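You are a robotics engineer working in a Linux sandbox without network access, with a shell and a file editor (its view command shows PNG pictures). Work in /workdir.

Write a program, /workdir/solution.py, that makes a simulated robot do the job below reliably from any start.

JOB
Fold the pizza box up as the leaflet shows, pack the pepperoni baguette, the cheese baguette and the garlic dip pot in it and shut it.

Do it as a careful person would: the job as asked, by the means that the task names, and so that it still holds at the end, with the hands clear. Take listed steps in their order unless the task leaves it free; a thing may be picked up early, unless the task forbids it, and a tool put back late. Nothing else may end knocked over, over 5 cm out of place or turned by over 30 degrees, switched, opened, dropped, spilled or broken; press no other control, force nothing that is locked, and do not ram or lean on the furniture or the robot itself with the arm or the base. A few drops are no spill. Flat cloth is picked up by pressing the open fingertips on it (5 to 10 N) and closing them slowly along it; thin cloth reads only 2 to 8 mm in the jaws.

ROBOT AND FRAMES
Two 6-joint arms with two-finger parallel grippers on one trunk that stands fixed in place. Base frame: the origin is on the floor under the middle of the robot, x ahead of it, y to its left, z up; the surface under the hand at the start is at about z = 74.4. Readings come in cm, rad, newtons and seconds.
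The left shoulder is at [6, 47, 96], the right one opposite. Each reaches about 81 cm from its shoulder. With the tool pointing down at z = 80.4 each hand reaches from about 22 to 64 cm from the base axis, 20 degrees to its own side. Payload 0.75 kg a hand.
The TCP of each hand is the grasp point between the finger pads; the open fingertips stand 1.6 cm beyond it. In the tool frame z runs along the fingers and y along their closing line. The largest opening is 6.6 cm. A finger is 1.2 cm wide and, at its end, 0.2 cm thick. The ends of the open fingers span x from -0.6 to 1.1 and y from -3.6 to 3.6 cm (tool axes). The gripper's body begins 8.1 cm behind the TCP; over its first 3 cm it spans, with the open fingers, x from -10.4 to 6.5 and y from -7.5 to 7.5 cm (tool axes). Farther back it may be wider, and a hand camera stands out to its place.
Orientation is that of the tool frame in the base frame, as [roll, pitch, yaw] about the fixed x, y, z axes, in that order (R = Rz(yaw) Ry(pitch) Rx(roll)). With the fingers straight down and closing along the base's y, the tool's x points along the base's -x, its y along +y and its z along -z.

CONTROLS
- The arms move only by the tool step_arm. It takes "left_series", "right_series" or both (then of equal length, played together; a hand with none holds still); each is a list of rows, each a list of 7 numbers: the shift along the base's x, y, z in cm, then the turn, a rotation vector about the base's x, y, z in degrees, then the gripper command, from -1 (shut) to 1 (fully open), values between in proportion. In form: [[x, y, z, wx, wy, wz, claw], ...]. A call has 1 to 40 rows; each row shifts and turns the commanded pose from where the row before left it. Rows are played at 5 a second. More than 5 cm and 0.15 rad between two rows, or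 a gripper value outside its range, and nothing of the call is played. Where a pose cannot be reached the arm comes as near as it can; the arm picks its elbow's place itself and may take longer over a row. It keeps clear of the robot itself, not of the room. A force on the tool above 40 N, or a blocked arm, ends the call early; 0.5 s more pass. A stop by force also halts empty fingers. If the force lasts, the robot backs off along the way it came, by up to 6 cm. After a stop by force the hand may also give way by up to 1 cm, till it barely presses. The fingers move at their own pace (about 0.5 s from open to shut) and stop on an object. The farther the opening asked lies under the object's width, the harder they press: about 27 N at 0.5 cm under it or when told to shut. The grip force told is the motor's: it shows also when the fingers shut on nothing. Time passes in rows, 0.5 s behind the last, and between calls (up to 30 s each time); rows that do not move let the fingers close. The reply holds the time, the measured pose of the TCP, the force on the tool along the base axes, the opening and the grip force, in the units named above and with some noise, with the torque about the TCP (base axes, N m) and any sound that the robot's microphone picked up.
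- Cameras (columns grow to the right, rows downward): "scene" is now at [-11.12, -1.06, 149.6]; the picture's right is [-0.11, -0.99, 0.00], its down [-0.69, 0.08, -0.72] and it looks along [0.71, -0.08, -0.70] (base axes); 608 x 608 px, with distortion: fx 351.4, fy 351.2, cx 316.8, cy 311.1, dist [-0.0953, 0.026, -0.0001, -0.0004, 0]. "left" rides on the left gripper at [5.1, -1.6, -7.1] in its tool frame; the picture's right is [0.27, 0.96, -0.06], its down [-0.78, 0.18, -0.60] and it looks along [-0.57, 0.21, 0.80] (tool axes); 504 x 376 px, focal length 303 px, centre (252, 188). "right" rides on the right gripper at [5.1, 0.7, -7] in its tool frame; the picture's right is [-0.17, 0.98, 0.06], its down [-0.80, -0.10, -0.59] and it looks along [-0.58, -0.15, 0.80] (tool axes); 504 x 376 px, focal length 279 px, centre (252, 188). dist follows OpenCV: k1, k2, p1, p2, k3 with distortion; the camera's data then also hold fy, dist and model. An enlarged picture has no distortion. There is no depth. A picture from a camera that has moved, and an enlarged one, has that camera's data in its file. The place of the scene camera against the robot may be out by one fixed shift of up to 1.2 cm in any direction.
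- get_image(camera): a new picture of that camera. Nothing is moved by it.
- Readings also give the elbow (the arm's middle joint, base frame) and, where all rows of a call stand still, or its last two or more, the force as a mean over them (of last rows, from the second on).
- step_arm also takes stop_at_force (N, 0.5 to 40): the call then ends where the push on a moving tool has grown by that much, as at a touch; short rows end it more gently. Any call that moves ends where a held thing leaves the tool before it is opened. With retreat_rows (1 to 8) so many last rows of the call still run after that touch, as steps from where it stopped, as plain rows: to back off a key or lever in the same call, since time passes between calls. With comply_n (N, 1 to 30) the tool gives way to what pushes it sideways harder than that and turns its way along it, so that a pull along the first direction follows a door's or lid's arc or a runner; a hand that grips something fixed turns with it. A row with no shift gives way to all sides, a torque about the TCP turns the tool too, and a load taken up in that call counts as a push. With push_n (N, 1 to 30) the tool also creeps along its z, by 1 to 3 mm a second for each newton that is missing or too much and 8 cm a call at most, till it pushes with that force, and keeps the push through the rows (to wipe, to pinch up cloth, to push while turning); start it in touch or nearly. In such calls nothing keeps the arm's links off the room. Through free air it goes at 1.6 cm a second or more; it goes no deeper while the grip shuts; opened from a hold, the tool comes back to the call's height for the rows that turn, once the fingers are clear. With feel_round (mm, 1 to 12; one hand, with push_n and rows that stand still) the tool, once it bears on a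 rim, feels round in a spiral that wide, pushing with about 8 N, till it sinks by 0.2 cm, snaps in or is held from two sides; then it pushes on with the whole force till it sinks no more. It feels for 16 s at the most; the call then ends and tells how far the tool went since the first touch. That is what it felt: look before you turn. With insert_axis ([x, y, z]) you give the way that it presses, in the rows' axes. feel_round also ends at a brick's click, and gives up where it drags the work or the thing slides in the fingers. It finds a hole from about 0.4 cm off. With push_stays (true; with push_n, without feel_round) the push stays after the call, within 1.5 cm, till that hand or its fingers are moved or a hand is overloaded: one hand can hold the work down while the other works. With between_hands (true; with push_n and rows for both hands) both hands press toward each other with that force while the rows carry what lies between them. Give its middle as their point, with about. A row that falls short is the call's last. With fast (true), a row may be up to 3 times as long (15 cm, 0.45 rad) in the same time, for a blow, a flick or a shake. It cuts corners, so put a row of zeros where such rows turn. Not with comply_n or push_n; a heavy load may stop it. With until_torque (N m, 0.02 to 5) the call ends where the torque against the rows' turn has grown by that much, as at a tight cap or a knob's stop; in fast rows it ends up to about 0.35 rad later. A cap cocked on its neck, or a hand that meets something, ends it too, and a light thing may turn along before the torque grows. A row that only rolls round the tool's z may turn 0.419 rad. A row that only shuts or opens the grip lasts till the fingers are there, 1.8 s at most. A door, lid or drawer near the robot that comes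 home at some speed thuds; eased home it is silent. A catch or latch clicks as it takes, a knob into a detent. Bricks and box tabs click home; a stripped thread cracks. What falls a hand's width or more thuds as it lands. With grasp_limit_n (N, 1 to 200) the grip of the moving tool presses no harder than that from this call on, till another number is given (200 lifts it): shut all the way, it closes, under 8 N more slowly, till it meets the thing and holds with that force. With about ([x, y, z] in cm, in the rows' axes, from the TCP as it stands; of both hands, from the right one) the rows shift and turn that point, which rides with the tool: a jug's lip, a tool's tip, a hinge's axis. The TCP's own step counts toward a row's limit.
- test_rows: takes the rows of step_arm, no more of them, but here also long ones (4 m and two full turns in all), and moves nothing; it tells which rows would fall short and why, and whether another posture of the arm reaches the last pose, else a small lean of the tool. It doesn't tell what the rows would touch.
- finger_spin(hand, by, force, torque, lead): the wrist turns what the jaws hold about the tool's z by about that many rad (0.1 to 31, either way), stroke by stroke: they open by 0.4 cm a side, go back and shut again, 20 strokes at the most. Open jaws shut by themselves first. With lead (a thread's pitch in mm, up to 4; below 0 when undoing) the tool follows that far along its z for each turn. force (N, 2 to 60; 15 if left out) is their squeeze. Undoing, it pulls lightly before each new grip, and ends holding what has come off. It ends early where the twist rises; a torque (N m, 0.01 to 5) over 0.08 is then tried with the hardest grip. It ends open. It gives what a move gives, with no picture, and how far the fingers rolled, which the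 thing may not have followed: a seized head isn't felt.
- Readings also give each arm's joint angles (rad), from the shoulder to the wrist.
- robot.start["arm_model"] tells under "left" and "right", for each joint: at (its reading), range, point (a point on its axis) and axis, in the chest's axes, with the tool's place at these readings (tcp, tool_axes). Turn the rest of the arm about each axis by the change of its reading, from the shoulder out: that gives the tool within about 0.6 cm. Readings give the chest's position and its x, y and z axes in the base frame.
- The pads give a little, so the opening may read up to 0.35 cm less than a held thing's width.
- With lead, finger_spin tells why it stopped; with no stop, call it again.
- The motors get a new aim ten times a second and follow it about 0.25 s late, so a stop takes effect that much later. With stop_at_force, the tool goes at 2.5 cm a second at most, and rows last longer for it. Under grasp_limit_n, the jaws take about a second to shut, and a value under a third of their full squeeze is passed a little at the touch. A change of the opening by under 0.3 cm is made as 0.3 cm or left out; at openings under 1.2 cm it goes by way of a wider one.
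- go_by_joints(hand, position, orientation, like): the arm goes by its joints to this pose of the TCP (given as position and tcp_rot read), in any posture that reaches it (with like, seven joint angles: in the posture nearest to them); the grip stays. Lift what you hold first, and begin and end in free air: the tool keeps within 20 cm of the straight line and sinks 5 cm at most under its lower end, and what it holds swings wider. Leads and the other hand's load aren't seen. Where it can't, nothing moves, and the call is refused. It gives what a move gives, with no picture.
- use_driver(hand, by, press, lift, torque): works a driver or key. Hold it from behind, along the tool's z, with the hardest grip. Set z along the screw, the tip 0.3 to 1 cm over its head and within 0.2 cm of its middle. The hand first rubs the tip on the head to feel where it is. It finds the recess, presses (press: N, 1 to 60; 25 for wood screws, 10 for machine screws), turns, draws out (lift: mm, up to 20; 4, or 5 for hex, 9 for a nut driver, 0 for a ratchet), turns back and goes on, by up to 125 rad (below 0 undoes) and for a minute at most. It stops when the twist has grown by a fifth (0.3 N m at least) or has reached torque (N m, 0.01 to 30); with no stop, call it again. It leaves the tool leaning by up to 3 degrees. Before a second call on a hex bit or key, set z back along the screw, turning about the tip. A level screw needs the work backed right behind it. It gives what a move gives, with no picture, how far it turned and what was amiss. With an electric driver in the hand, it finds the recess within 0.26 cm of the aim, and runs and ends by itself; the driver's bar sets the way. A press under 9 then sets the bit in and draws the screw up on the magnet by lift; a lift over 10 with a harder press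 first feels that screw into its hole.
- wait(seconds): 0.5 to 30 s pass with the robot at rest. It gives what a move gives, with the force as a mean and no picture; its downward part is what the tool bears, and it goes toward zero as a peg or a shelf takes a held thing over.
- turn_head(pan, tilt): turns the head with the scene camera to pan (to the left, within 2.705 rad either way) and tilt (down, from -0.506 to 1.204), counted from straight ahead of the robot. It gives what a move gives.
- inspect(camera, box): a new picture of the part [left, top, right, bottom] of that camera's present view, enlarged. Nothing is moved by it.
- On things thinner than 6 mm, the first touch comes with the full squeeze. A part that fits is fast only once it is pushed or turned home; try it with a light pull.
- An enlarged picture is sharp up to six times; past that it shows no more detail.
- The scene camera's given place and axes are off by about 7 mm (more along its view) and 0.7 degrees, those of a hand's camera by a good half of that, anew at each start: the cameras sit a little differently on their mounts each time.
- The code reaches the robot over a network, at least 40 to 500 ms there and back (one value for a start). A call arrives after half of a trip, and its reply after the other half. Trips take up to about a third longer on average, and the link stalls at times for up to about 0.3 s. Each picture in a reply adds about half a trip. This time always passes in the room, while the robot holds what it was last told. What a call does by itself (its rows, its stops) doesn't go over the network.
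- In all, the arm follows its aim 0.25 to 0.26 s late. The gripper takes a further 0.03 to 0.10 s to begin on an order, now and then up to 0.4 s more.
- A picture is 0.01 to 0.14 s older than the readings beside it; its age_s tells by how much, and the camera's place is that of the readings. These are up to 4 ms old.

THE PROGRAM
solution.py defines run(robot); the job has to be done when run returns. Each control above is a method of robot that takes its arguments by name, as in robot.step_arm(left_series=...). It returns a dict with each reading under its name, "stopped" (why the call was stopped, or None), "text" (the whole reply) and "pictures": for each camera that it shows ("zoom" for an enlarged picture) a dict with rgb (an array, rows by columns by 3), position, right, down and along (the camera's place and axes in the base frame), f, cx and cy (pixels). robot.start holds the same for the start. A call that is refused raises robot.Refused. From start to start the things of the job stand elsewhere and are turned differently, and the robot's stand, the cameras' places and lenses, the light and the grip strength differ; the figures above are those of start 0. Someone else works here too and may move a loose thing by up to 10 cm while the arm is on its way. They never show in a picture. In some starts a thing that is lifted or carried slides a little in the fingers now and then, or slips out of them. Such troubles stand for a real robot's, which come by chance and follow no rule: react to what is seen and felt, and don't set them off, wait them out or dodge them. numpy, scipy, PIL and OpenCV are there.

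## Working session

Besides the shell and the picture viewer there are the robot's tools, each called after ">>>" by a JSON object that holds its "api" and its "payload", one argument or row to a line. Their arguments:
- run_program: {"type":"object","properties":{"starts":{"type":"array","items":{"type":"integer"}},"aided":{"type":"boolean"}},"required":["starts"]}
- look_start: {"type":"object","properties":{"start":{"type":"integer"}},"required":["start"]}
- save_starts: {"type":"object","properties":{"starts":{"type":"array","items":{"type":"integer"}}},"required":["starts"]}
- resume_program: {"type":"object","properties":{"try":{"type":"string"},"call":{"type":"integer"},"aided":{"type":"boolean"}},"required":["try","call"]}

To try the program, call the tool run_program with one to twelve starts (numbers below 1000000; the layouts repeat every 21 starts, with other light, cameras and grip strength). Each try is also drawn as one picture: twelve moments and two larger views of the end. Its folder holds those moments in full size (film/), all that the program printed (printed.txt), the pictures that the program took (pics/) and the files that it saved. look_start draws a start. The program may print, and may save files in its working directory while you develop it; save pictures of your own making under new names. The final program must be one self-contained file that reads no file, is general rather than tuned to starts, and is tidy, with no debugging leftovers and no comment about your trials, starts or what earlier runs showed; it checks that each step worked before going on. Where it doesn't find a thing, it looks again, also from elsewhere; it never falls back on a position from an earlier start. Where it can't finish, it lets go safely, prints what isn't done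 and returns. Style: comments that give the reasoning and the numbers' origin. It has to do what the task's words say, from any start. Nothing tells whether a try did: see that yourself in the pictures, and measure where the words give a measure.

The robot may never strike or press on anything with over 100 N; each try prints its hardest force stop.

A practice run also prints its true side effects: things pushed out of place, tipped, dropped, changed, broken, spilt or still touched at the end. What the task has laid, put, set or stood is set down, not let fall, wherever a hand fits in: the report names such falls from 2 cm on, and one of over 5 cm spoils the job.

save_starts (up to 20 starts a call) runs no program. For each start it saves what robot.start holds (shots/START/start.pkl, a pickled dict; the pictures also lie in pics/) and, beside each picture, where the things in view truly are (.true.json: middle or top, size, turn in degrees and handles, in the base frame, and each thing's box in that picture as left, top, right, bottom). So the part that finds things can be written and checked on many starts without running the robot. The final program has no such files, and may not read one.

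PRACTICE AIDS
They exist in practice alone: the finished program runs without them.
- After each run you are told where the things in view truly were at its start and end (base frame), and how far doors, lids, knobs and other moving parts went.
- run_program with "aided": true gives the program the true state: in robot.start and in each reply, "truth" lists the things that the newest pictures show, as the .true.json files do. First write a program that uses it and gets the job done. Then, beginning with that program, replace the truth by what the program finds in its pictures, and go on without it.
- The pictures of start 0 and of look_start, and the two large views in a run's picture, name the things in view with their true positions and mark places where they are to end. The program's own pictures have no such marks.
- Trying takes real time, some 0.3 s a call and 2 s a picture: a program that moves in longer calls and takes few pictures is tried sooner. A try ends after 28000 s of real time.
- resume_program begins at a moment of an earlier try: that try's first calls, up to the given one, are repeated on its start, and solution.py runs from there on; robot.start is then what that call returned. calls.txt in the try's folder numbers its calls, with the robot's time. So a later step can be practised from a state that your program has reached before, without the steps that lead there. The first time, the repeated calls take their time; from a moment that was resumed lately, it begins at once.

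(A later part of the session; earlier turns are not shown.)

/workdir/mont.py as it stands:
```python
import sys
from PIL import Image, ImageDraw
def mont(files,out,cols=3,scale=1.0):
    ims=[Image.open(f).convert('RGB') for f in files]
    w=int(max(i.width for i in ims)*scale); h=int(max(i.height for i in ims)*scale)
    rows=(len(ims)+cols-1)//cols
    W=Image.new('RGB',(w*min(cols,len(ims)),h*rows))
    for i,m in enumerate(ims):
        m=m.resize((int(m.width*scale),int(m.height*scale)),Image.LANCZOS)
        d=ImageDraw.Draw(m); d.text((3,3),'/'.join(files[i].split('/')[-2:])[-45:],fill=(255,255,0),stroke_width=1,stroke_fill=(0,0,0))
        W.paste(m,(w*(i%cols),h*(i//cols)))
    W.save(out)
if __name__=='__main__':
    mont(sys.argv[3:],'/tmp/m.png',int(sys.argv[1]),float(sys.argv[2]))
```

View /tmp/m.png

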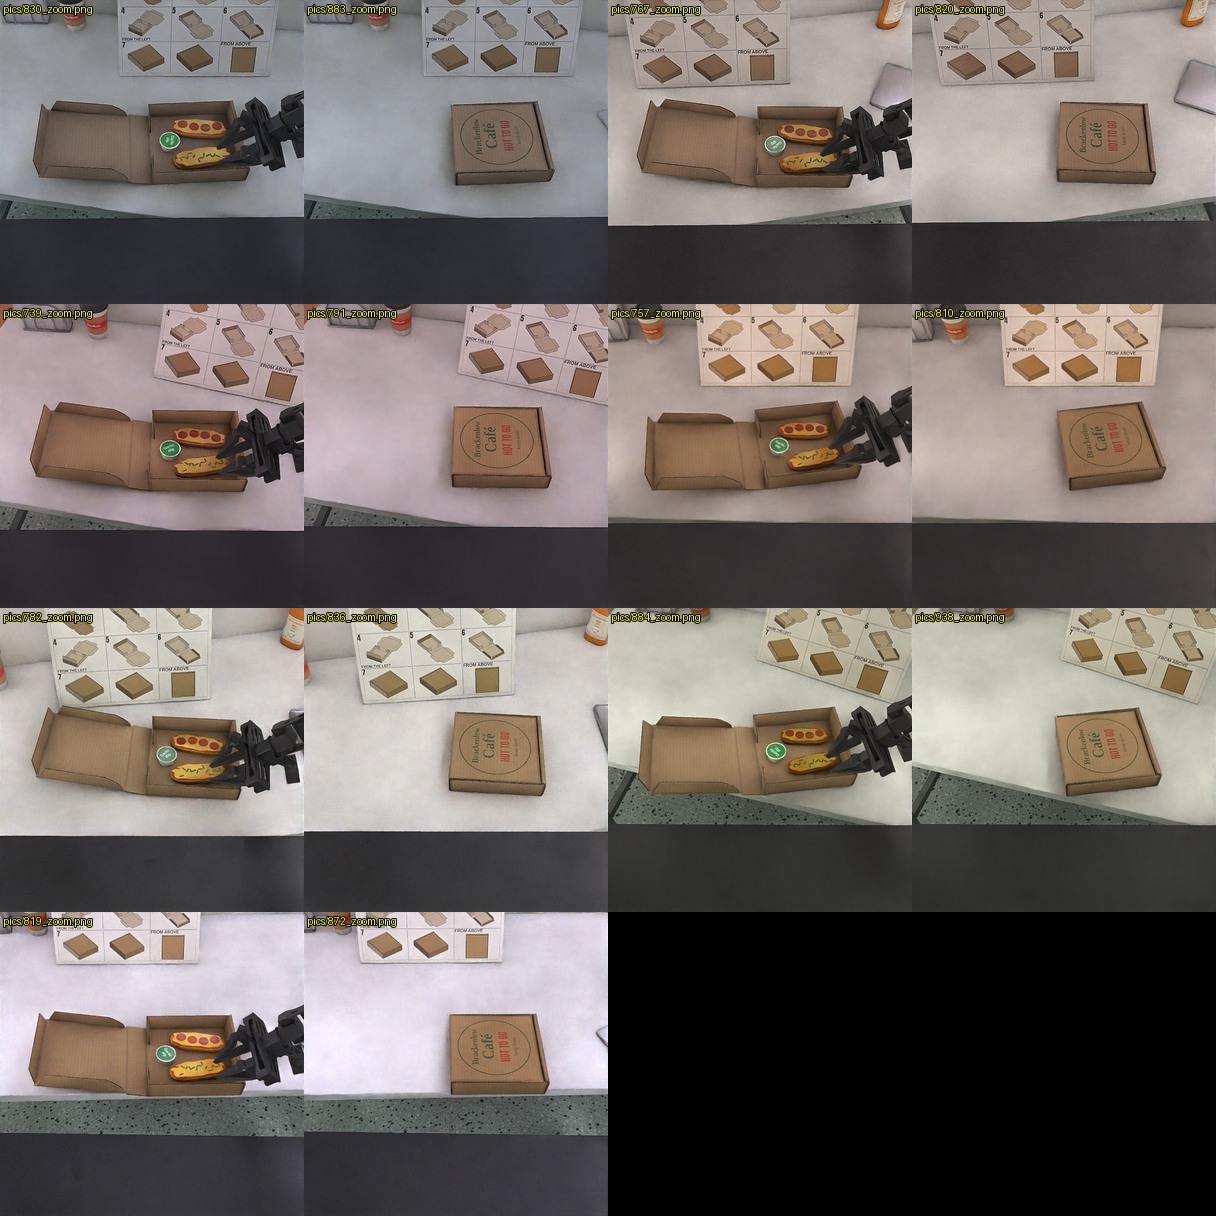

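View /workdir/runs/098_start336/film.png

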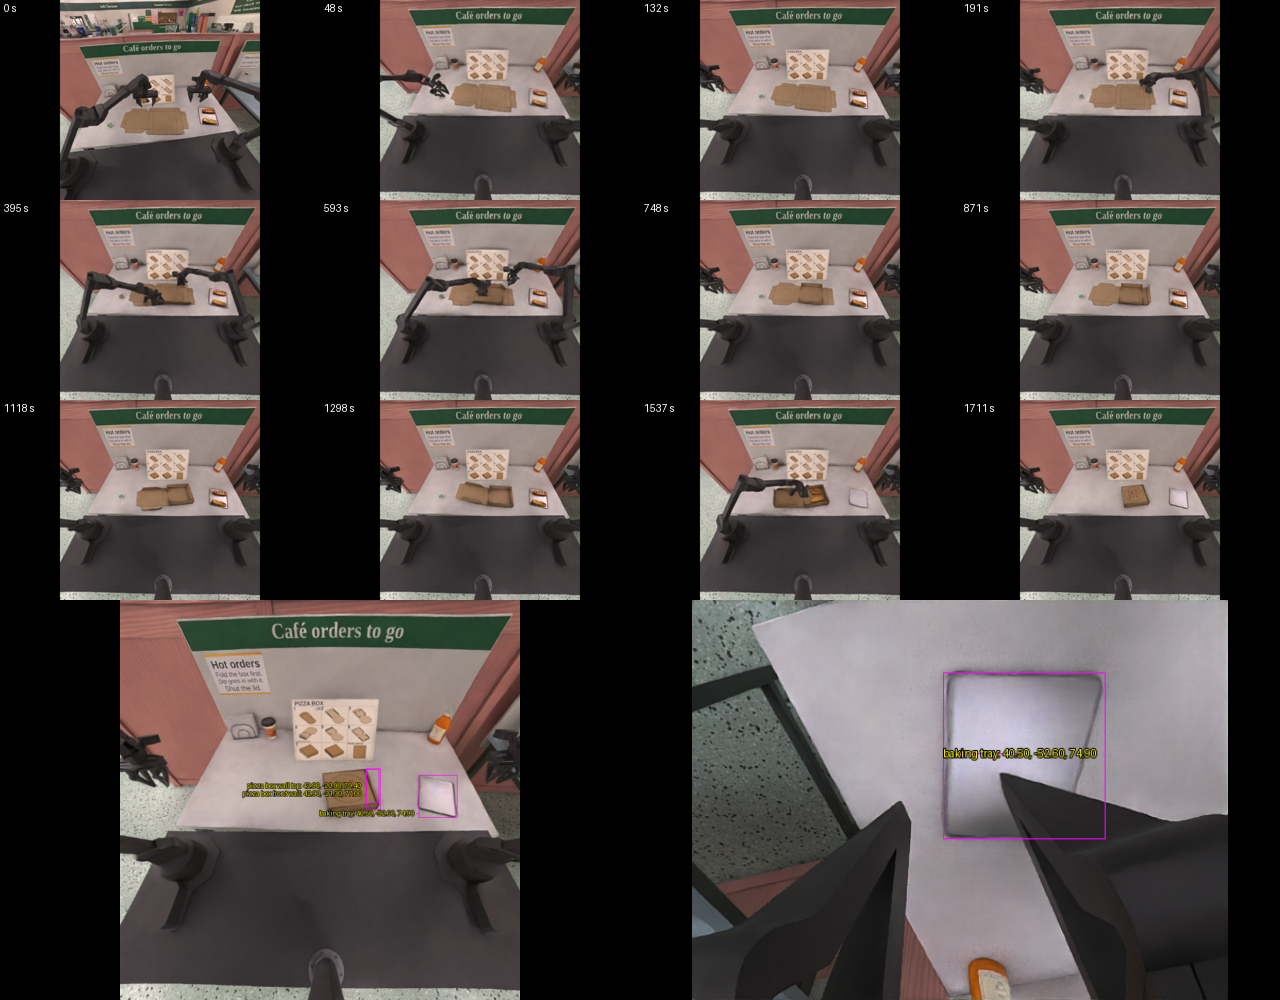

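```bash
cd /workdir && head -c 600 runs/098_start336/calls.txt; echo; for r in 097_start331 098_start333 098_start334 098_start336 098_start337; do echo == $r; grep -n -i "stop\|force\|left the\|slip" runs/$r/calls.txt | cut -c1-220 | head -8; done; grep -n "grasp_limit" runs/098_start336/calls.txt | cut -c1-160 | tail -12
```

```text
1 4.6 s step_arm
2 5.8 s turn_head
3 5.9 s get_image
4 6.4 s inspect
5 6.6 s get_image
6 15.3 s step_arm
7 16.3 s step_arm
8 17.4 s wait
9 17.5 s get_image
10 26.2 s step_arm
11 29.6 s step_arm
12 30.6 s wait
13 30.7 s get_image
14 35.0 s step_arm
15 36.1 s wait
16 36.1 s get_image
17 39.8 s step_arm
18 40.9 s wait
19 41.0 s get_image
20 48.1 s step_arm
21 49.1 s wait
22 49.2 s get_image
23 54.2 s step_arm
24 55.3 s wait
25 55.4 s get_image
26 61.4 s step_arm
27 62.5 s wait
28 62.6 s get_image
29 67.7 s step_arm
30 67.9 s inspect
31 68.7 s get_image
32 77.5 s step_arm
33 78.5 s step_arm
34 79.
== 097_start331
== 098_start333
== 098_start334
== 098_start336
== 098_start337
```

>>> {"api": "run_program", "payload": {
  "starts": [339,340,341,343,344,345,346,347]
}}

```text
start 339: the program ran to its end; ended at 2167 s after 865 calls; force stops 1, the hardest at 40 N; side effects: none; picture: runs/099_start339/film.png
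truly, at the start (base frame, cm): pizza box middle [35.0, -20.2, 74.5], turned 5.0 degrees; pepperoni baguette middle [37.1, -57.1, 75.7], turned -161.0 degrees; pizza box inside top [35.0, -20.1, 74.7], turned 5.0 degrees; cheese baguette middle [36.1, -48.7, 75.7], turned 3.0 degrees; garlic dip pot middle [36.5, 31.4, 75.7], turned -71.0 degrees; pizza box lid middle [32.9, 5.3, 74.5], turned to 0.0 degrees (shut 90.0, open 0.0); pizza box back wall middle [33.9, -7.2, 74.5], turned to -0.0 degrees (shut 90.0, open 0.0); pizza box left lid wing middle [21.3, 4.7, 74.5], turned to 0.0 degrees (shut 90.0, open 0.0); pizza box left back ear middle [21.4, -8.3, 74.5], turned to 0.0 degrees (shut 90.0, open 0.0); pizza box right lid wing middle [44.4, 6.6, 74.5], turned to 0.0 degrees (shut 90.0, open 0.0); pizza box right back ear middle [46.4, -6.2, 74.5], turned to 0.0 degrees (shut 90.0, open 0.0); pizza box lid flap middle [31.9, 17.4, 74.5], turned to 0.0 degrees (shut 90.0, open 0.0); pizza box front wall middle [36.1, -33.3, 74.5], turned to -0.0 degrees (shut 90.0, open 0.0); pizza box wall top middle [36.3, -36.0, 74.5], turned to 0.0 degrees (shut 90.0, open 0.0); pizza box left side middle [22.5, -21.3, 74.5], turned to 0.0 degrees (shut 90.0, open 0.0); pizza box inner wall middle [36.5, -38.7, 74.5], turned to 0.0 degrees (shut 90.0, open 0.0)
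truly, at the end (base frame, cm): pizza box middle [42.0, -9.5, 74.5], turned -4.0 degrees; garlic dip pot middle [42.5, -3.7, 76.0], turned -72.0 degrees; baking tray middle [39.0, -53.1, 74.9], turned 3.0 degrees
truly, parts that move: pizza box lid turns from 90 (shut) to 0 (open) degrees: 0 at the start, -2.4 to 93.5 on the way, 93.5 at the end; pizza box back wall turns from 90 (shut) to 0 (open) degrees: -0 at the start, -0 to 90.7 on the way, 88 at the end; pizza box left lid wing turns from 90 (shut) to 0 (open) degrees: 0 at the start, 0 to 166.6 on the way, 98.6 at the end; pizza box left back ear turns from 90 (shut) to 0 (open) degrees: 0 at the start, -11.8 to 172 on the way, 91.5 at the end; pizza box right lid wing turns from 90 (shut) to 0 (open) degrees: 0 at the start, 0 to 165.5 on the way, 96.9 at the end; pizza box right back ear turns from 90 (shut) to 0 (open) degrees: 0 at the start, -14.4 to 172 on the way, 92.3 at the end; pizza box lid flap turns from 90 (shut) to 0 (open) degrees: 0 at the start, 0 to 129.1 on the way, 86.3 at the end; pizza box front wall turns from 90 (shut) to 0 (open) degrees: -0 at the start, -2.4 to 90.8 on the way, 89.4 at the end
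The box is folded, packed and shut.

start 340: the program ran to its end; ended at 1824 s after 802 calls; force stops 1, the hardest at 40 N; side effects: none; picture: runs/099_start340/film.png
truly, at the start (base frame, cm): pizza box middle [41.2, -0.6, 75.1], turned 10.0 degrees; pepperoni baguette middle [50.9, -42.4, 76.2], turned 73.0 degrees; pizza box inside top [41.2, -0.4, 75.3], turned 10.0 degrees; cheese baguette middle [42.6, -44.5, 76.2], turned -102.0 degrees; garlic dip pot middle [34.7, 45.6, 76.1], turned -174.0 degrees; pizza box left front ear middle [31.3, -15.9, 75.1], turned to -0.0 degrees (shut 90.0, open 0.0); pizza box back wall middle [38.9, 12.3, 75.1], turned to -0.0 degrees (shut 90.0, open 0.0); pizza box left back ear middle [26.5, 10.0, 75.1], turned to 0.0 degrees (shut 90.0, open 0.0); pizza box inner wall middle [44.6, -18.8, 75.1], turned to 0.0 degrees (shut 90.0, open 0.0); pizza box wall top middle [44.1, -16.1, 75.1], turned to 0.0 degrees (shut 90.0, open 0.0); pizza box front wall middle [43.6, -13.4, 75.1], turned to -0.0 degrees (shut 90.0, open 0.0); pizza box left side middle [28.9, -2.8, 75.1], turned to 0.0 degrees (shut 90.0, open 0.0); pizza box lid middle [36.6, 24.6, 75.1], turned to 0.0 degrees (shut 90.0, open 0.0); pizza box left lid wing middle [25.1, 22.9, 75.1], turned to 0.0 degrees (shut 90.0, open 0.0); pizza box right back ear middle [51.2, 14.5, 75.1], turned to 0.0 degrees (shut 90.0, open 0.0); pizza box right side middle [53.6, 1.7, 75.1], turned to 0.0 degrees (shut 90.0, open 0.0)
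truly, at the end (base frame, cm): pizza box middle [42.4, -8.8, 75.1], turned 0.0 degrees; garlic dip pot middle [42.4, -2.8, 76.4], turned -130.0 degrees; baking tray middle [45.8, -43.7, 75.5], turned 96.0 degrees; pizza box wall top middle [42.4, -19.2, 80.0], turned to 84.3 degrees (shut 90.0, open 0.0)
truly, parts that move: pizza box left front ear turns from 90 (shut) to 0 (open) degrees: -0 at the start, -9.5 to 172 on the way, 89.6 at the end; pizza box back wall turns from 90 (shut) to 0 (open) degrees: -0 at the start, -6.1 to 90.8 on the way, 87.5 at the end; pizza box left back ear turns from 90 (shut) to 0 (open) degrees: 0 at the start, -9.5 to 172 on the way, 89.5 at the end; pizza box inner wall turns from 90 (shut) to 0 (open) degrees: 0 at the start, 0 to 109.6 on the way, 94.8 at the end; pizza box wall top turns from 90 (shut) to 0 (open) degrees: 0 at the start, -0.1 to 104.4 on the way, 84.3 at the end; pizza box front wall turns from 90 (shut) to 0 (open) degrees: -0 at the start, -2.5 to 90.8 on the way, 89.4 at the end; pizza box left side turns from 90 (shut) to 0 (open) degrees: 0 at the start, 0 to 139.1 on the way, 91 at the end; pizza box lid turns from 90 (shut) to 0 (open) degrees: 0 at the start, -2.3 to 93.8 on the way, 93.8 at the end
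Letting go and looking again: the garlic dip pot is no longer where it was seen.
The box is folded, packed and shut.

start 341: the program ran to its end; ended at 1893 s after 812 calls; force stops 1, the hardest at 40 N; side effects: none; picture: runs/099_start341/film.png
truly, at the start (base frame, cm): pizza box middle [41.1, -12.3, 73.5], turned -11.0 degrees; pepperoni baguette middle [44.3, -58.4, 74.8], turned 144.0 degrees; pizza box inside top [41.2, -12.2, 73.7], turned -11.0 degrees; cheese baguette middle [47.3, -50.9, 74.8], turned 131.0 degrees; garlic dip pot middle [54.2, 44.6, 74.7], turned -139.0 degrees; pizza box left back ear middle [31.4, 2.9, 73.5], turned to 0.0 degrees (shut 90.0, open 0.0); pizza box back wall middle [43.7, 0.5, 73.5], turned to -0.0 degrees (shut 90.0, open 0.0); pizza box left side middle [28.8, -9.8, 73.5], turned to 0.0 degrees (shut 90.0, open 0.0); pizza box left lid wing middle [34.9, 15.4, 73.5], turned to 0.0 degrees (shut 90.0, open 0.0); pizza box lid middle [46.2, 12.8, 73.5], turned to 0.0 degrees (shut 90.0, open 0.0); pizza box right back ear middle [56.0, -2.1, 73.5], turned to 0.0 degrees (shut 90.0, open 0.0); pizza box inner wall middle [37.4, -30.5, 73.5], turned to 0.0 degrees (shut 90.0, open 0.0); pizza box right side middle [53.4, -14.8, 73.5], turned to 0.0 degrees (shut 90.0, open 0.0); pizza box right lid wing middle [57.6, 10.8, 73.5], turned to 0.0 degrees (shut 90.0, open 0.0); pizza box wall top middle [38.0, -27.8, 73.5], turned to 0.0 degrees (shut 90.0, open 0.0); pizza box left front ear middle [26.2, -22.8, 73.5], turned to -0.0 degrees (shut 90.0, open 0.0)
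truly, at the end (base frame, cm): pizza box middle [42.4, -11.0, 73.5], turned 3.0 degrees; garlic dip pot middle [42.2, -4.9, 75.0], turned -139.0 degrees; baking tray middle [45.0, -55.4, 73.9], turned -27.0 degrees
truly, parts that move: pizza box left back ear turns from 90 (shut) to 0 (open) degrees: 0 at the start, -1.2 to 172 on the way, 92.9 at the end; pizza box back wall turns from 90 (shut) to 0 (open) degrees: -0 at the start, -0 to 90.6 on the way, 88.5 at the end; pizza box left side turns from 90 (shut) to 0 (open) degrees: 0 at the start, 0 to 134.9 on the way, 90 at the end; pizza box left lid wing turns from 90 (shut) to 0 (open) degrees: 0 at the start, 0 to 163.1 on the way, 96.4 at the end; pizza box lid turns from 90 (shut) to 0 (open) degrees: 0 at the start, -2.3 to 92.8 on the way, 92.8 at the end; pizza box right back ear turns from 90 (shut) to 0 (open) degrees: 0 at the start, -2.1 to 172 on the way, 92.9 at the end; pizza box inner wall turns from 90 (shut) to 0 (open) degrees: 0 at the start, 0 to 109.1 on the way, 95 at the end; pizza box right side turns from 90 (shut) to 0 (open) degrees: 0 at the start, -7.9 to 135.4 on the way, 91.5 at the end
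The box is folded, packed and shut.

start 343: the program ran to its end; ended at 2300 s after 830 calls; force stops 1, the hardest at 40 N; side effects: none; picture: runs/099_start343/film.png
truly, at the start (base frame, cm): pizza box middle [44.0, -5.6, 74.3], turned 34.0 degrees; pepperoni baguette middle [52.1, -36.6, 75.4], turned -149.0 degrees; pizza box inside top [43.9, -5.4, 74.5], turned 34.0 degrees; cheese baguette middle [52.5, -46.8, 75.4], turned 11.0 degrees; garlic dip pot middle [32.9, 46.6, 75.4], turned 112.0 degrees; pizza box left front ear middle [41.0, -23.6, 74.3], turned to 0.0 degrees (shut 90.0, open 0.0); pizza box inner wall middle [54.3, -20.9, 74.3], turned to 0.0 degrees (shut 90.0, open 0.0); baking tray middle [52.1, -39.8, 74.6], turned -173.0 degrees; pizza box wall top middle [52.8, -18.7, 74.3], turned to -0.0 degrees (shut 90.0, open 0.0); pizza box front wall middle [51.3, -16.4, 74.3], turned to -0.0 degrees (shut 90.0, open 0.0); pizza box left side middle [33.6, -12.6, 74.3], turned to 0.0 degrees (shut 90.0, open 0.0); pizza box left back ear middle [26.4, -1.7, 74.3], turned to 0.0 degrees (shut 90.0, open 0.0); pizza box back wall middle [36.7, 5.3, 74.3], turned to -0.0 degrees (shut 90.0, open 0.0); pizza box left lid wing middle [19.9, 9.5, 74.3], turned to 0.0 degrees (shut 90.0, open 0.0); pizza box lid middle [29.7, 15.7, 74.3], turned to -0.0 degrees (shut 90.0, open 0.0); pizza box right front ear middle [61.8, -9.6, 74.3], turned to -0.0 degrees (shut 90.0, open 0.0)
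truly, at the end (base frame, cm): pizza box middle [42.1, -10.4, 74.3], turned 4.0 degrees; garlic dip pot middle [42.2, -4.6, 75.7], turned 113.0 degrees; baking tray middle [52.1, -39.8, 74.6], turned -173.0 degrees
truly, parts that move: pizza box left front ear turns from 90 (shut) to 0 (open) degrees: 0 at the start, -12.1 to 172 on the way, 89.6 at the end; pizza box inner wall turns from 90 (shut) to 0 (open) degrees: 0 at the start, 0 to 108.2 on the way, 94.7 at the end; pizza box wall top turns from 90 (shut) to 0 (open) degrees: -0 at the start, -0 to 104.9 on the way, 84.4 at the end; pizza box front wall turns from 90 (shut) to 0 (open) degrees: -0 at the start, -1.4 to 90.8 on the way, 89.4 at the end; pizza box left side turns from 90 (shut) to 0 (open) degrees: 0 at the start, 0 to 140.2 on the way, 90.9 at the end; pizza box left back ear turns from 90 (shut) to 0 (open) degrees: 0 at the start, -12.1 to 172 on the way, 89.7 at the end; pizza box back wall turns from 90 (shut) to 0 (open) degrees: -0 at the start, -0.1 to 90.7 on the way, 87.5 at the end; pizza box left lid wing turns from 90 (shut) to 0 (open) degrees: 0 at the start, 0 to 153.4 on the way, 89.7 at the end
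Letting go and looking again: the pepperoni baguette did not come along.
The box is folded, packed and shut.

start 344: the program ran to its end; ended at 1745 s after 750 calls; force stops 2, the hardest at 40 N; side effects: none; picture: runs/099_start344/film.png
truly, at the start (base frame, cm): pizza box middle [46.3, -7.0, 75.1], turned 5.0 degrees; pepperoni baguette middle [57.2, -37.8, 76.2], turned -140.0 degrees; pizza box inside top [46.2, -6.8, 75.2], turned 5.0 degrees; cheese baguette middle [62.1, -42.6, 76.2], turned -146.0 degrees; garlic dip pot middle [22.3, 38.7, 76.1], turned 11.0 degrees; pizza box left back ear middle [32.7, 5.0, 75.1], turned to 0.0 degrees (shut 90.0, open 0.0); pizza box left lid wing middle [32.6, 18.0, 75.1], turned to 0.0 degrees (shut 90.0, open 0.0); pizza box left front ear middle [34.8, -21.2, 75.1], turned to -0.0 degrees (shut 90.0, open 0.0); pizza box back wall middle [45.2, 6.1, 75.1], turned to -0.0 degrees (shut 90.0, open 0.0); pizza box inner wall middle [47.8, -25.4, 75.1], turned to 0.0 degrees (shut 90.0, open 0.0); pizza box wall top middle [47.5, -22.7, 75.1], turned to 0.0 degrees (shut 90.0, open 0.0); pizza box lid middle [44.2, 18.6, 75.1], turned to 0.0 degrees (shut 90.0, open 0.0); pizza box front wall middle [47.3, -20.0, 75.1], turned to -0.0 degrees (shut 90.0, open 0.0); pizza box left side middle [33.7, -8.0, 75.1], turned to 0.0 degrees (shut 90.0, open 0.0); pizza box lid flap middle [43.2, 30.6, 75.1], turned to 0.0 degrees (shut 90.0, open 0.0); pizza box right back ear middle [57.7, 7.0, 75.1], turned to 0.0 degrees (shut 90.0, open 0.0)
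truly, at the end (base frame, cm): pizza box middle [41.9, -10.0, 75.1], turned -2.0 degrees; garlic dip pot middle [42.1, -4.1, 76.4], turned 100.0 degrees; baking tray middle [59.5, -41.2, 75.4], turned 59.0 degrees; pizza box wall top middle [41.6, -20.4, 79.9], turned to 83.9 degrees (shut 90.0, open 0.0)
truly, parts that move: pizza box left back ear turns from 90 (shut) to 0 (open) degrees: 0 at the start, -9.4 to 172 on the way, 89.5 at the end; pizza box left lid wing turns from 90 (shut) to 0 (open) degrees: 0 at the start, 0 to 161.3 on the way, 95.8 at the end; pizza box left front ear turns from 90 (shut) to 0 (open) degrees: -0 at the start, -9.4 to 172 on the way, 89.6 at the end; pizza box back wall turns from 90 (shut) to 0 (open) degrees: -0 at the start, -0.3 to 90.7 on the way, 87.6 at the end; pizza box inner wall turns from 90 (shut) to 0 (open) degrees: 0 at the start, 0 to 109 on the way, 95.2 at the end; pizza box wall top turns from 90 (shut) to 0 (open) degrees: 0 at the start, -0.1 to 106.4 on the way, 83.9 at the end; pizza box lid turns from 90 (shut) to 0 (open) degrees: 0 at the start, -2.4 to 93.4 on the way, 93.4 at the end; pizza box front wall turns from 90 (shut) to 0 (open) degrees: -0 at the start, -1.6 to 90.8 on the way, 89.4 at the end
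The box is folded, packed and shut.

start 345: the program ran to its end; ended at 1907 s after 777 calls; force stops 0; side effects: none; picture: runs/099_start345/film.png
truly, at the start (base frame, cm): pizza box middle [42.9, -2.8, 74.4], turned 1.0 degrees; pepperoni baguette middle [55.3, -37.5, 75.6], turned 64.0 degrees; pizza box inside top [42.9, -2.6, 74.5], turned 1.0 degrees; cheese baguette middle [58.1, -49.3, 75.6], turned -127.0 degrees; garlic dip pot middle [58.8, 42.0, 75.4], turned 92.0 degrees; pizza box left back ear middle [30.1, 10.0, 74.4], turned to 0.0 degrees (shut 90.0, open 0.0); pizza box back wall middle [42.7, 10.3, 74.4], turned to -0.0 degrees (shut 90.0, open 0.0); pizza box left side middle [30.4, -3.0, 74.4], turned to 0.0 degrees (shut 90.0, open 0.0); pizza box left front ear middle [30.7, -16.3, 74.4], turned to -0.0 degrees (shut 90.0, open 0.0); pizza box inner wall middle [43.3, -21.3, 74.4], turned to 0.0 degrees (shut 90.0, open 0.0); pizza box wall top middle [43.3, -18.6, 74.4], turned to 0.0 degrees (shut 90.0, open 0.0); pizza box front wall middle [43.2, -15.8, 74.4], turned to -0.0 degrees (shut 90.0, open 0.0); pizza box left lid wing middle [30.8, 22.9, 74.4], turned to 0.0 degrees (shut 90.0, open 0.0); pizza box lid middle [42.4, 22.9, 74.4], turned to 0.0 degrees (shut 90.0, open 0.0); pizza box right back ear middle [55.2, 10.5, 74.4], turned to 0.0 degrees (shut 90.0, open 0.0); pizza box right front ear middle [55.8, -15.7, 74.4], turned to -0.0 degrees (shut 90.0, open 0.0)
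truly, at the end (base frame, cm): pizza box middle [42.7, -9.6, 74.4], turned 4.0 degrees; garlic dip pot middle [42.4, -3.7, 75.7], turned 91.0 degrees; baking tray middle [56.1, -43.1, 74.8], turned 36.0 degrees
truly, parts that move: pizza box left back ear turns from 90 (shut) to 0 (open) degrees: 0 at the start, -10.9 to 172 on the way, 89.4 at the end; pizza box back wall turns from 90 (shut) to 0 (open) degrees: -0 at the start, -1.7 to 90.6 on the way, 87.6 at the end; pizza box left side turns from 90 (shut) to 0 (open) degrees: 0 at the start, 0 to 139.7 on the way, 90.1 at the end; pizza box left front ear turns from 90 (shut) to 0 (open) degrees: -0 at the start, -10.9 to 172 on the way, 89.6 at the end; pizza box inner wall turns from 90 (shut) to 0 (open) degrees: 0 at the start, 0 to 108.5 on the way, 94.7 at the end; pizza box wall top turns from 90 (shut) to 0 (open) degrees: 0 at the start, 0 to 103.5 on the way, 84.4 at the end; pizza box front wall turns from 90 (shut) to 0 (open) degrees: -0 at the start, -1.7 to 90.9 on the way, 89.4 at the end; pizza box left lid wing turns from 90 (shut) to 0 (open) degrees: 0 at the start, 0 to 164.3 on the way, 97.4 at the end
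The box is folded, packed and shut.

start 346: the program ran to its end; ended at 1974 s after 859 calls; force stops 4, the hardest at 40 N; side effects: none; picture: runs/099_start346/film.png
truly, at the start (base frame, cm): pizza box middle [45.2, -4.6, 73.3], turned 18.0 degrees; pepperoni baguette middle [44.7, -43.3, 74.5], turned 118.0 degrees; pizza box inside top [45.1, -4.4, 73.5], turned 18.0 degrees; cheese baguette middle [35.7, -47.9, 74.5], turned 71.0 degrees; garlic dip pot middle [56.7, 35.1, 74.5], turned -134.0 degrees; pizza box left back ear middle [29.2, 3.8, 73.3], turned to 0.0 degrees (shut 90.0, open 0.0); pizza box left front ear middle [37.4, -21.1, 73.3], turned to -0.0 degrees (shut 90.0, open 0.0); pizza box left side middle [33.3, -8.5, 73.3], turned to 0.0 degrees (shut 90.0, open 0.0); pizza box back wall middle [41.1, 7.8, 73.3], turned to -0.0 degrees (shut 90.0, open 0.0); pizza box left lid wing middle [26.0, 16.4, 73.3], turned to 0.0 degrees (shut 90.0, open 0.0); pizza box lid middle [37.2, 19.8, 73.3], turned to 0.0 degrees (shut 90.0, open 0.0); baking tray middle [39.9, -46.0, 73.7], turned -66.0 degrees; pizza box inner wall middle [51.0, -22.1, 73.3], turned to 0.0 degrees (shut 90.0, open 0.0); pizza box wall top middle [50.2, -19.6, 73.3], turned to 0.0 degrees (shut 90.0, open 0.0); pizza box front wall middle [49.3, -17.0, 73.3], turned to -0.0 degrees (shut 90.0, open 0.0); pizza box right back ear middle [53.0, 11.7, 73.3], turned to 0.0 degrees (shut 90.0, open 0.0)
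truly, at the end (base frame, cm): garlic dip pot middle [41.1, -3.9, 74.8], turned -135.0 degrees; baking tray middle [39.9, -46.0, 73.7], turned -66.0 degrees
truly, parts that move: pizza box left back ear turns from 90 (shut) to 0 (open) degrees: 0 at the start, -11.7 to 172 on the way, 89.7 at the end; pizza box left front ear turns from 90 (shut) to 0 (open) degrees: -0 at the start, -11.8 to 172 on the way, 89.6 at the end; pizza box left side turns from 90 (shut) to 0 (open) degrees: 0 at the start, 0 to 139.8 on the way, 90.7 at the end; pizza box back wall turns from 90 (shut) to 0 (open) degrees: -0 at the start, -5.4 to 90.6 on the way, 87.7 at the end; pizza box left lid wing turns from 90 (shut) to 0 (open) degrees: 0 at the start, 0 to 154.6 on the way, 89.9 at the end; pizza box lid turns from 90 (shut) to 0 (open) degrees: 0 at the start, -3.3 to 93.8 on the way, 93.8 at the end; pizza box inner wall turns from 90 (shut) to 0 (open) degrees: 0 at the start, 0 to 109.7 on the way, 91.4 at the end; pizza box wall top turns from 90 (shut) to 0 (open) degrees: 0 at the start, 0 to 104.5 on the way, 87.7 at the end
The box is folded, packed and shut.

start 347: the program ran to its end; ended at 2128 s after 935 calls; force stops 1, the hardest at 40 N; side effects: none; picture: runs/099_start347/film.png
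truly, at the start (base frame, cm): pizza box middle [36.1, -9.1, 73.5], turned -15.0 degrees; pepperoni baguette middle [33.3, -46.5, 74.6], turned -25.0 degrees; pizza box inside top [36.2, -9.0, 73.6], turned -15.0 degrees; cheese baguette middle [35.2, -39.5, 74.6], turned 163.0 degrees; garlic dip pot middle [27.7, 20.2, 74.5], turned 157.0 degrees; pizza box left side middle [24.0, -5.9, 73.5], turned to 0.0 degrees (shut 90.0, open 0.0); pizza box left back ear middle [27.3, 6.6, 73.5], turned to 0.0 degrees (shut 90.0, open 0.0); pizza box back wall middle [39.4, 3.5, 73.5], turned to -0.0 degrees (shut 90.0, open 0.0); pizza box left front ear middle [20.6, -18.8, 73.5], turned to -0.0 degrees (shut 90.0, open 0.0); pizza box front wall middle [32.8, -21.8, 73.5], turned to -0.0 degrees (shut 90.0, open 0.0); pizza box inner wall middle [31.4, -27.0, 73.5], turned to 0.0 degrees (shut 90.0, open 0.0); pizza box wall top middle [32.1, -24.4, 73.5], turned to 0.0 degrees (shut 90.0, open 0.0); baking tray middle [34.0, -44.2, 73.8], turned -32.0 degrees; pizza box right side middle [48.3, -12.3, 73.5], turned to 0.0 degrees (shut 90.0, open 0.0); pizza box left lid wing middle [31.5, 18.9, 73.5], turned to 0.0 degrees (shut 90.0, open 0.0); pizza box right front ear middle [44.9, -25.1, 73.5], turned to -0.0 degrees (shut 90.0, open 0.0)
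truly, at the end (base frame, cm): pizza box middle [44.7, -3.5, 73.5], turned -7.0 degrees; garlic dip pot middle [45.5, 2.2, 74.8], turned -143.0 degrees; baking tray middle [34.0, -44.2, 73.9], turned -32.0 degrees
truly, parts that move: pizza box left side turns from 90 (shut) to 0 (open) degrees: 0 at the start, 0 to 139.7 on the way, 90.7 at the end; pizza box left back ear turns from 90 (shut) to 0 (open) degrees: 0 at the start, -10.8 to 172 on the way, 89.5 at the end; pizza box back wall turns from 90 (shut) to 0 (open) degrees: -0 at the start, -1.4 to 90.7 on the way, 87.5 at the end; pizza box left front ear turns from 90 (shut) to 0 (open) degrees: -0 at the start, -10.8 to 172 on the way, 89.6 at the end; pizza box front wall turns from 90 (shut) to 0 (open) degrees: -0 at the start, -2.4 to 90.8 on the way, 89.4 at the end; pizza box inner wall turns from 90 (shut) to 0 (open) degrees: 0 at the start, 0 to 109.5 on the way, 92.6 at the end; pizza box wall top turns from 90 (shut) to 0 (open) degrees: 0 at the start, 0 to 103.6 on the way, 86.6 at the end; pizza box right side turns from 90 (shut) to 0 (open) degrees: 0 at the start, -7.4 to 142.9 on the way, 91.4 at the end
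The box is folded, packed and shut.
```

```bash
cd /workdir && for s in 339 340 341 343 344 345 346 347; do ls runs/099_start$s/pics/*zoom.png | sort -V | tail -2; done > /tmp/fl.txt; python3 mont.py 4 0.5 $(cat /tmp/fl.txt)
```

```text
(no output)
```

View /tmp/m.png

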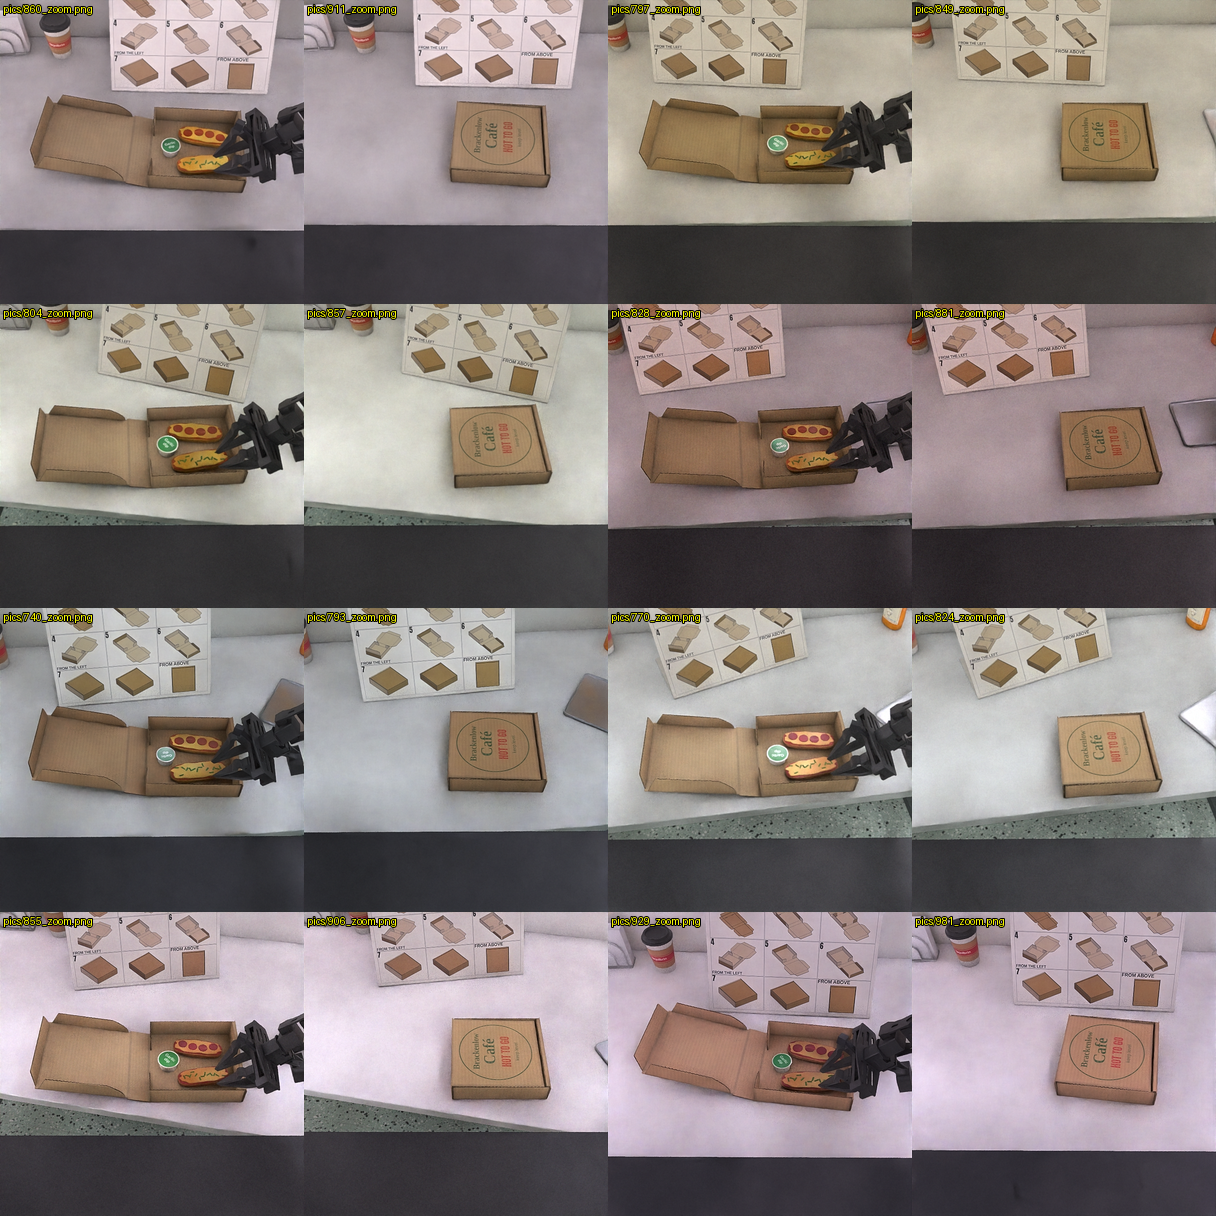

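View /workdir/runs/099_start346/film.png

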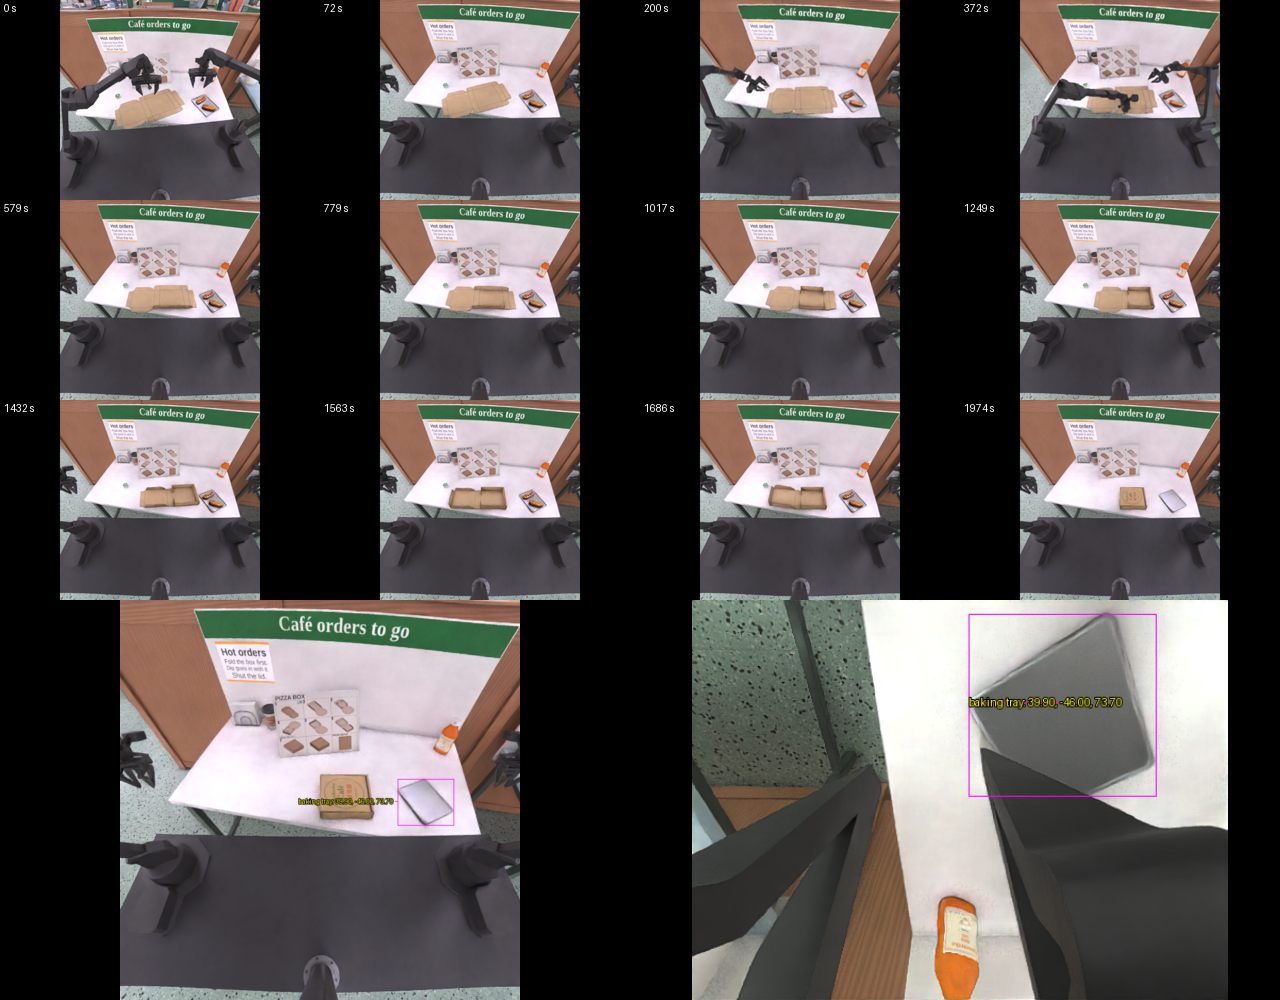

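```bash
cd /workdir && cmp solution.py bak/097/solution.py && echo same; grep -n -i "truth\|open(\|pickle\|imwrite\|debug\|trial\|start [0-9]\|earlier run\|TODO" solution.py; grep -n "print(" solution.py; sed -n 1,40p solution.py
```

```text
same
949:            print(f"Letting go and looking again: {trouble}.")
1761:            print(f"Stopped: {trouble}. Not done: {', '.join(name for name, _ in steps[number:])}.")
1763:    print("The box is folded, packed and shut.")
import copy
from collections import namedtuple
from contextlib import suppress
from functools import partial
from itertools import product

import cv2
import numpy as np
from scipy.spatial.distance import cdist
from scipy.spatial.transform import Rotation

HANDS = ("left", "right")
X, Y, Z = np.eye(3)


class Failed(Exception):
    """A step of the job could not be done."""


class Retry(Exception):
    """This go at a step has gone amiss; let go, look and begin it again."""


def rot(vector):
    """Matrix of a rotation vector (rad)."""
    return cv2.Rodrigues(np.asarray(vector, float))[0]


def turn(axis, degrees):
    return rot(np.radians(degrees) * np.asarray(axis, float))


def rotvec(matrix):
    return Rotation.from_matrix(matrix).as_rotvec()


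def unit(vector):
    return np.asarray(vector, float) / np.linalg.norm(vector)
```

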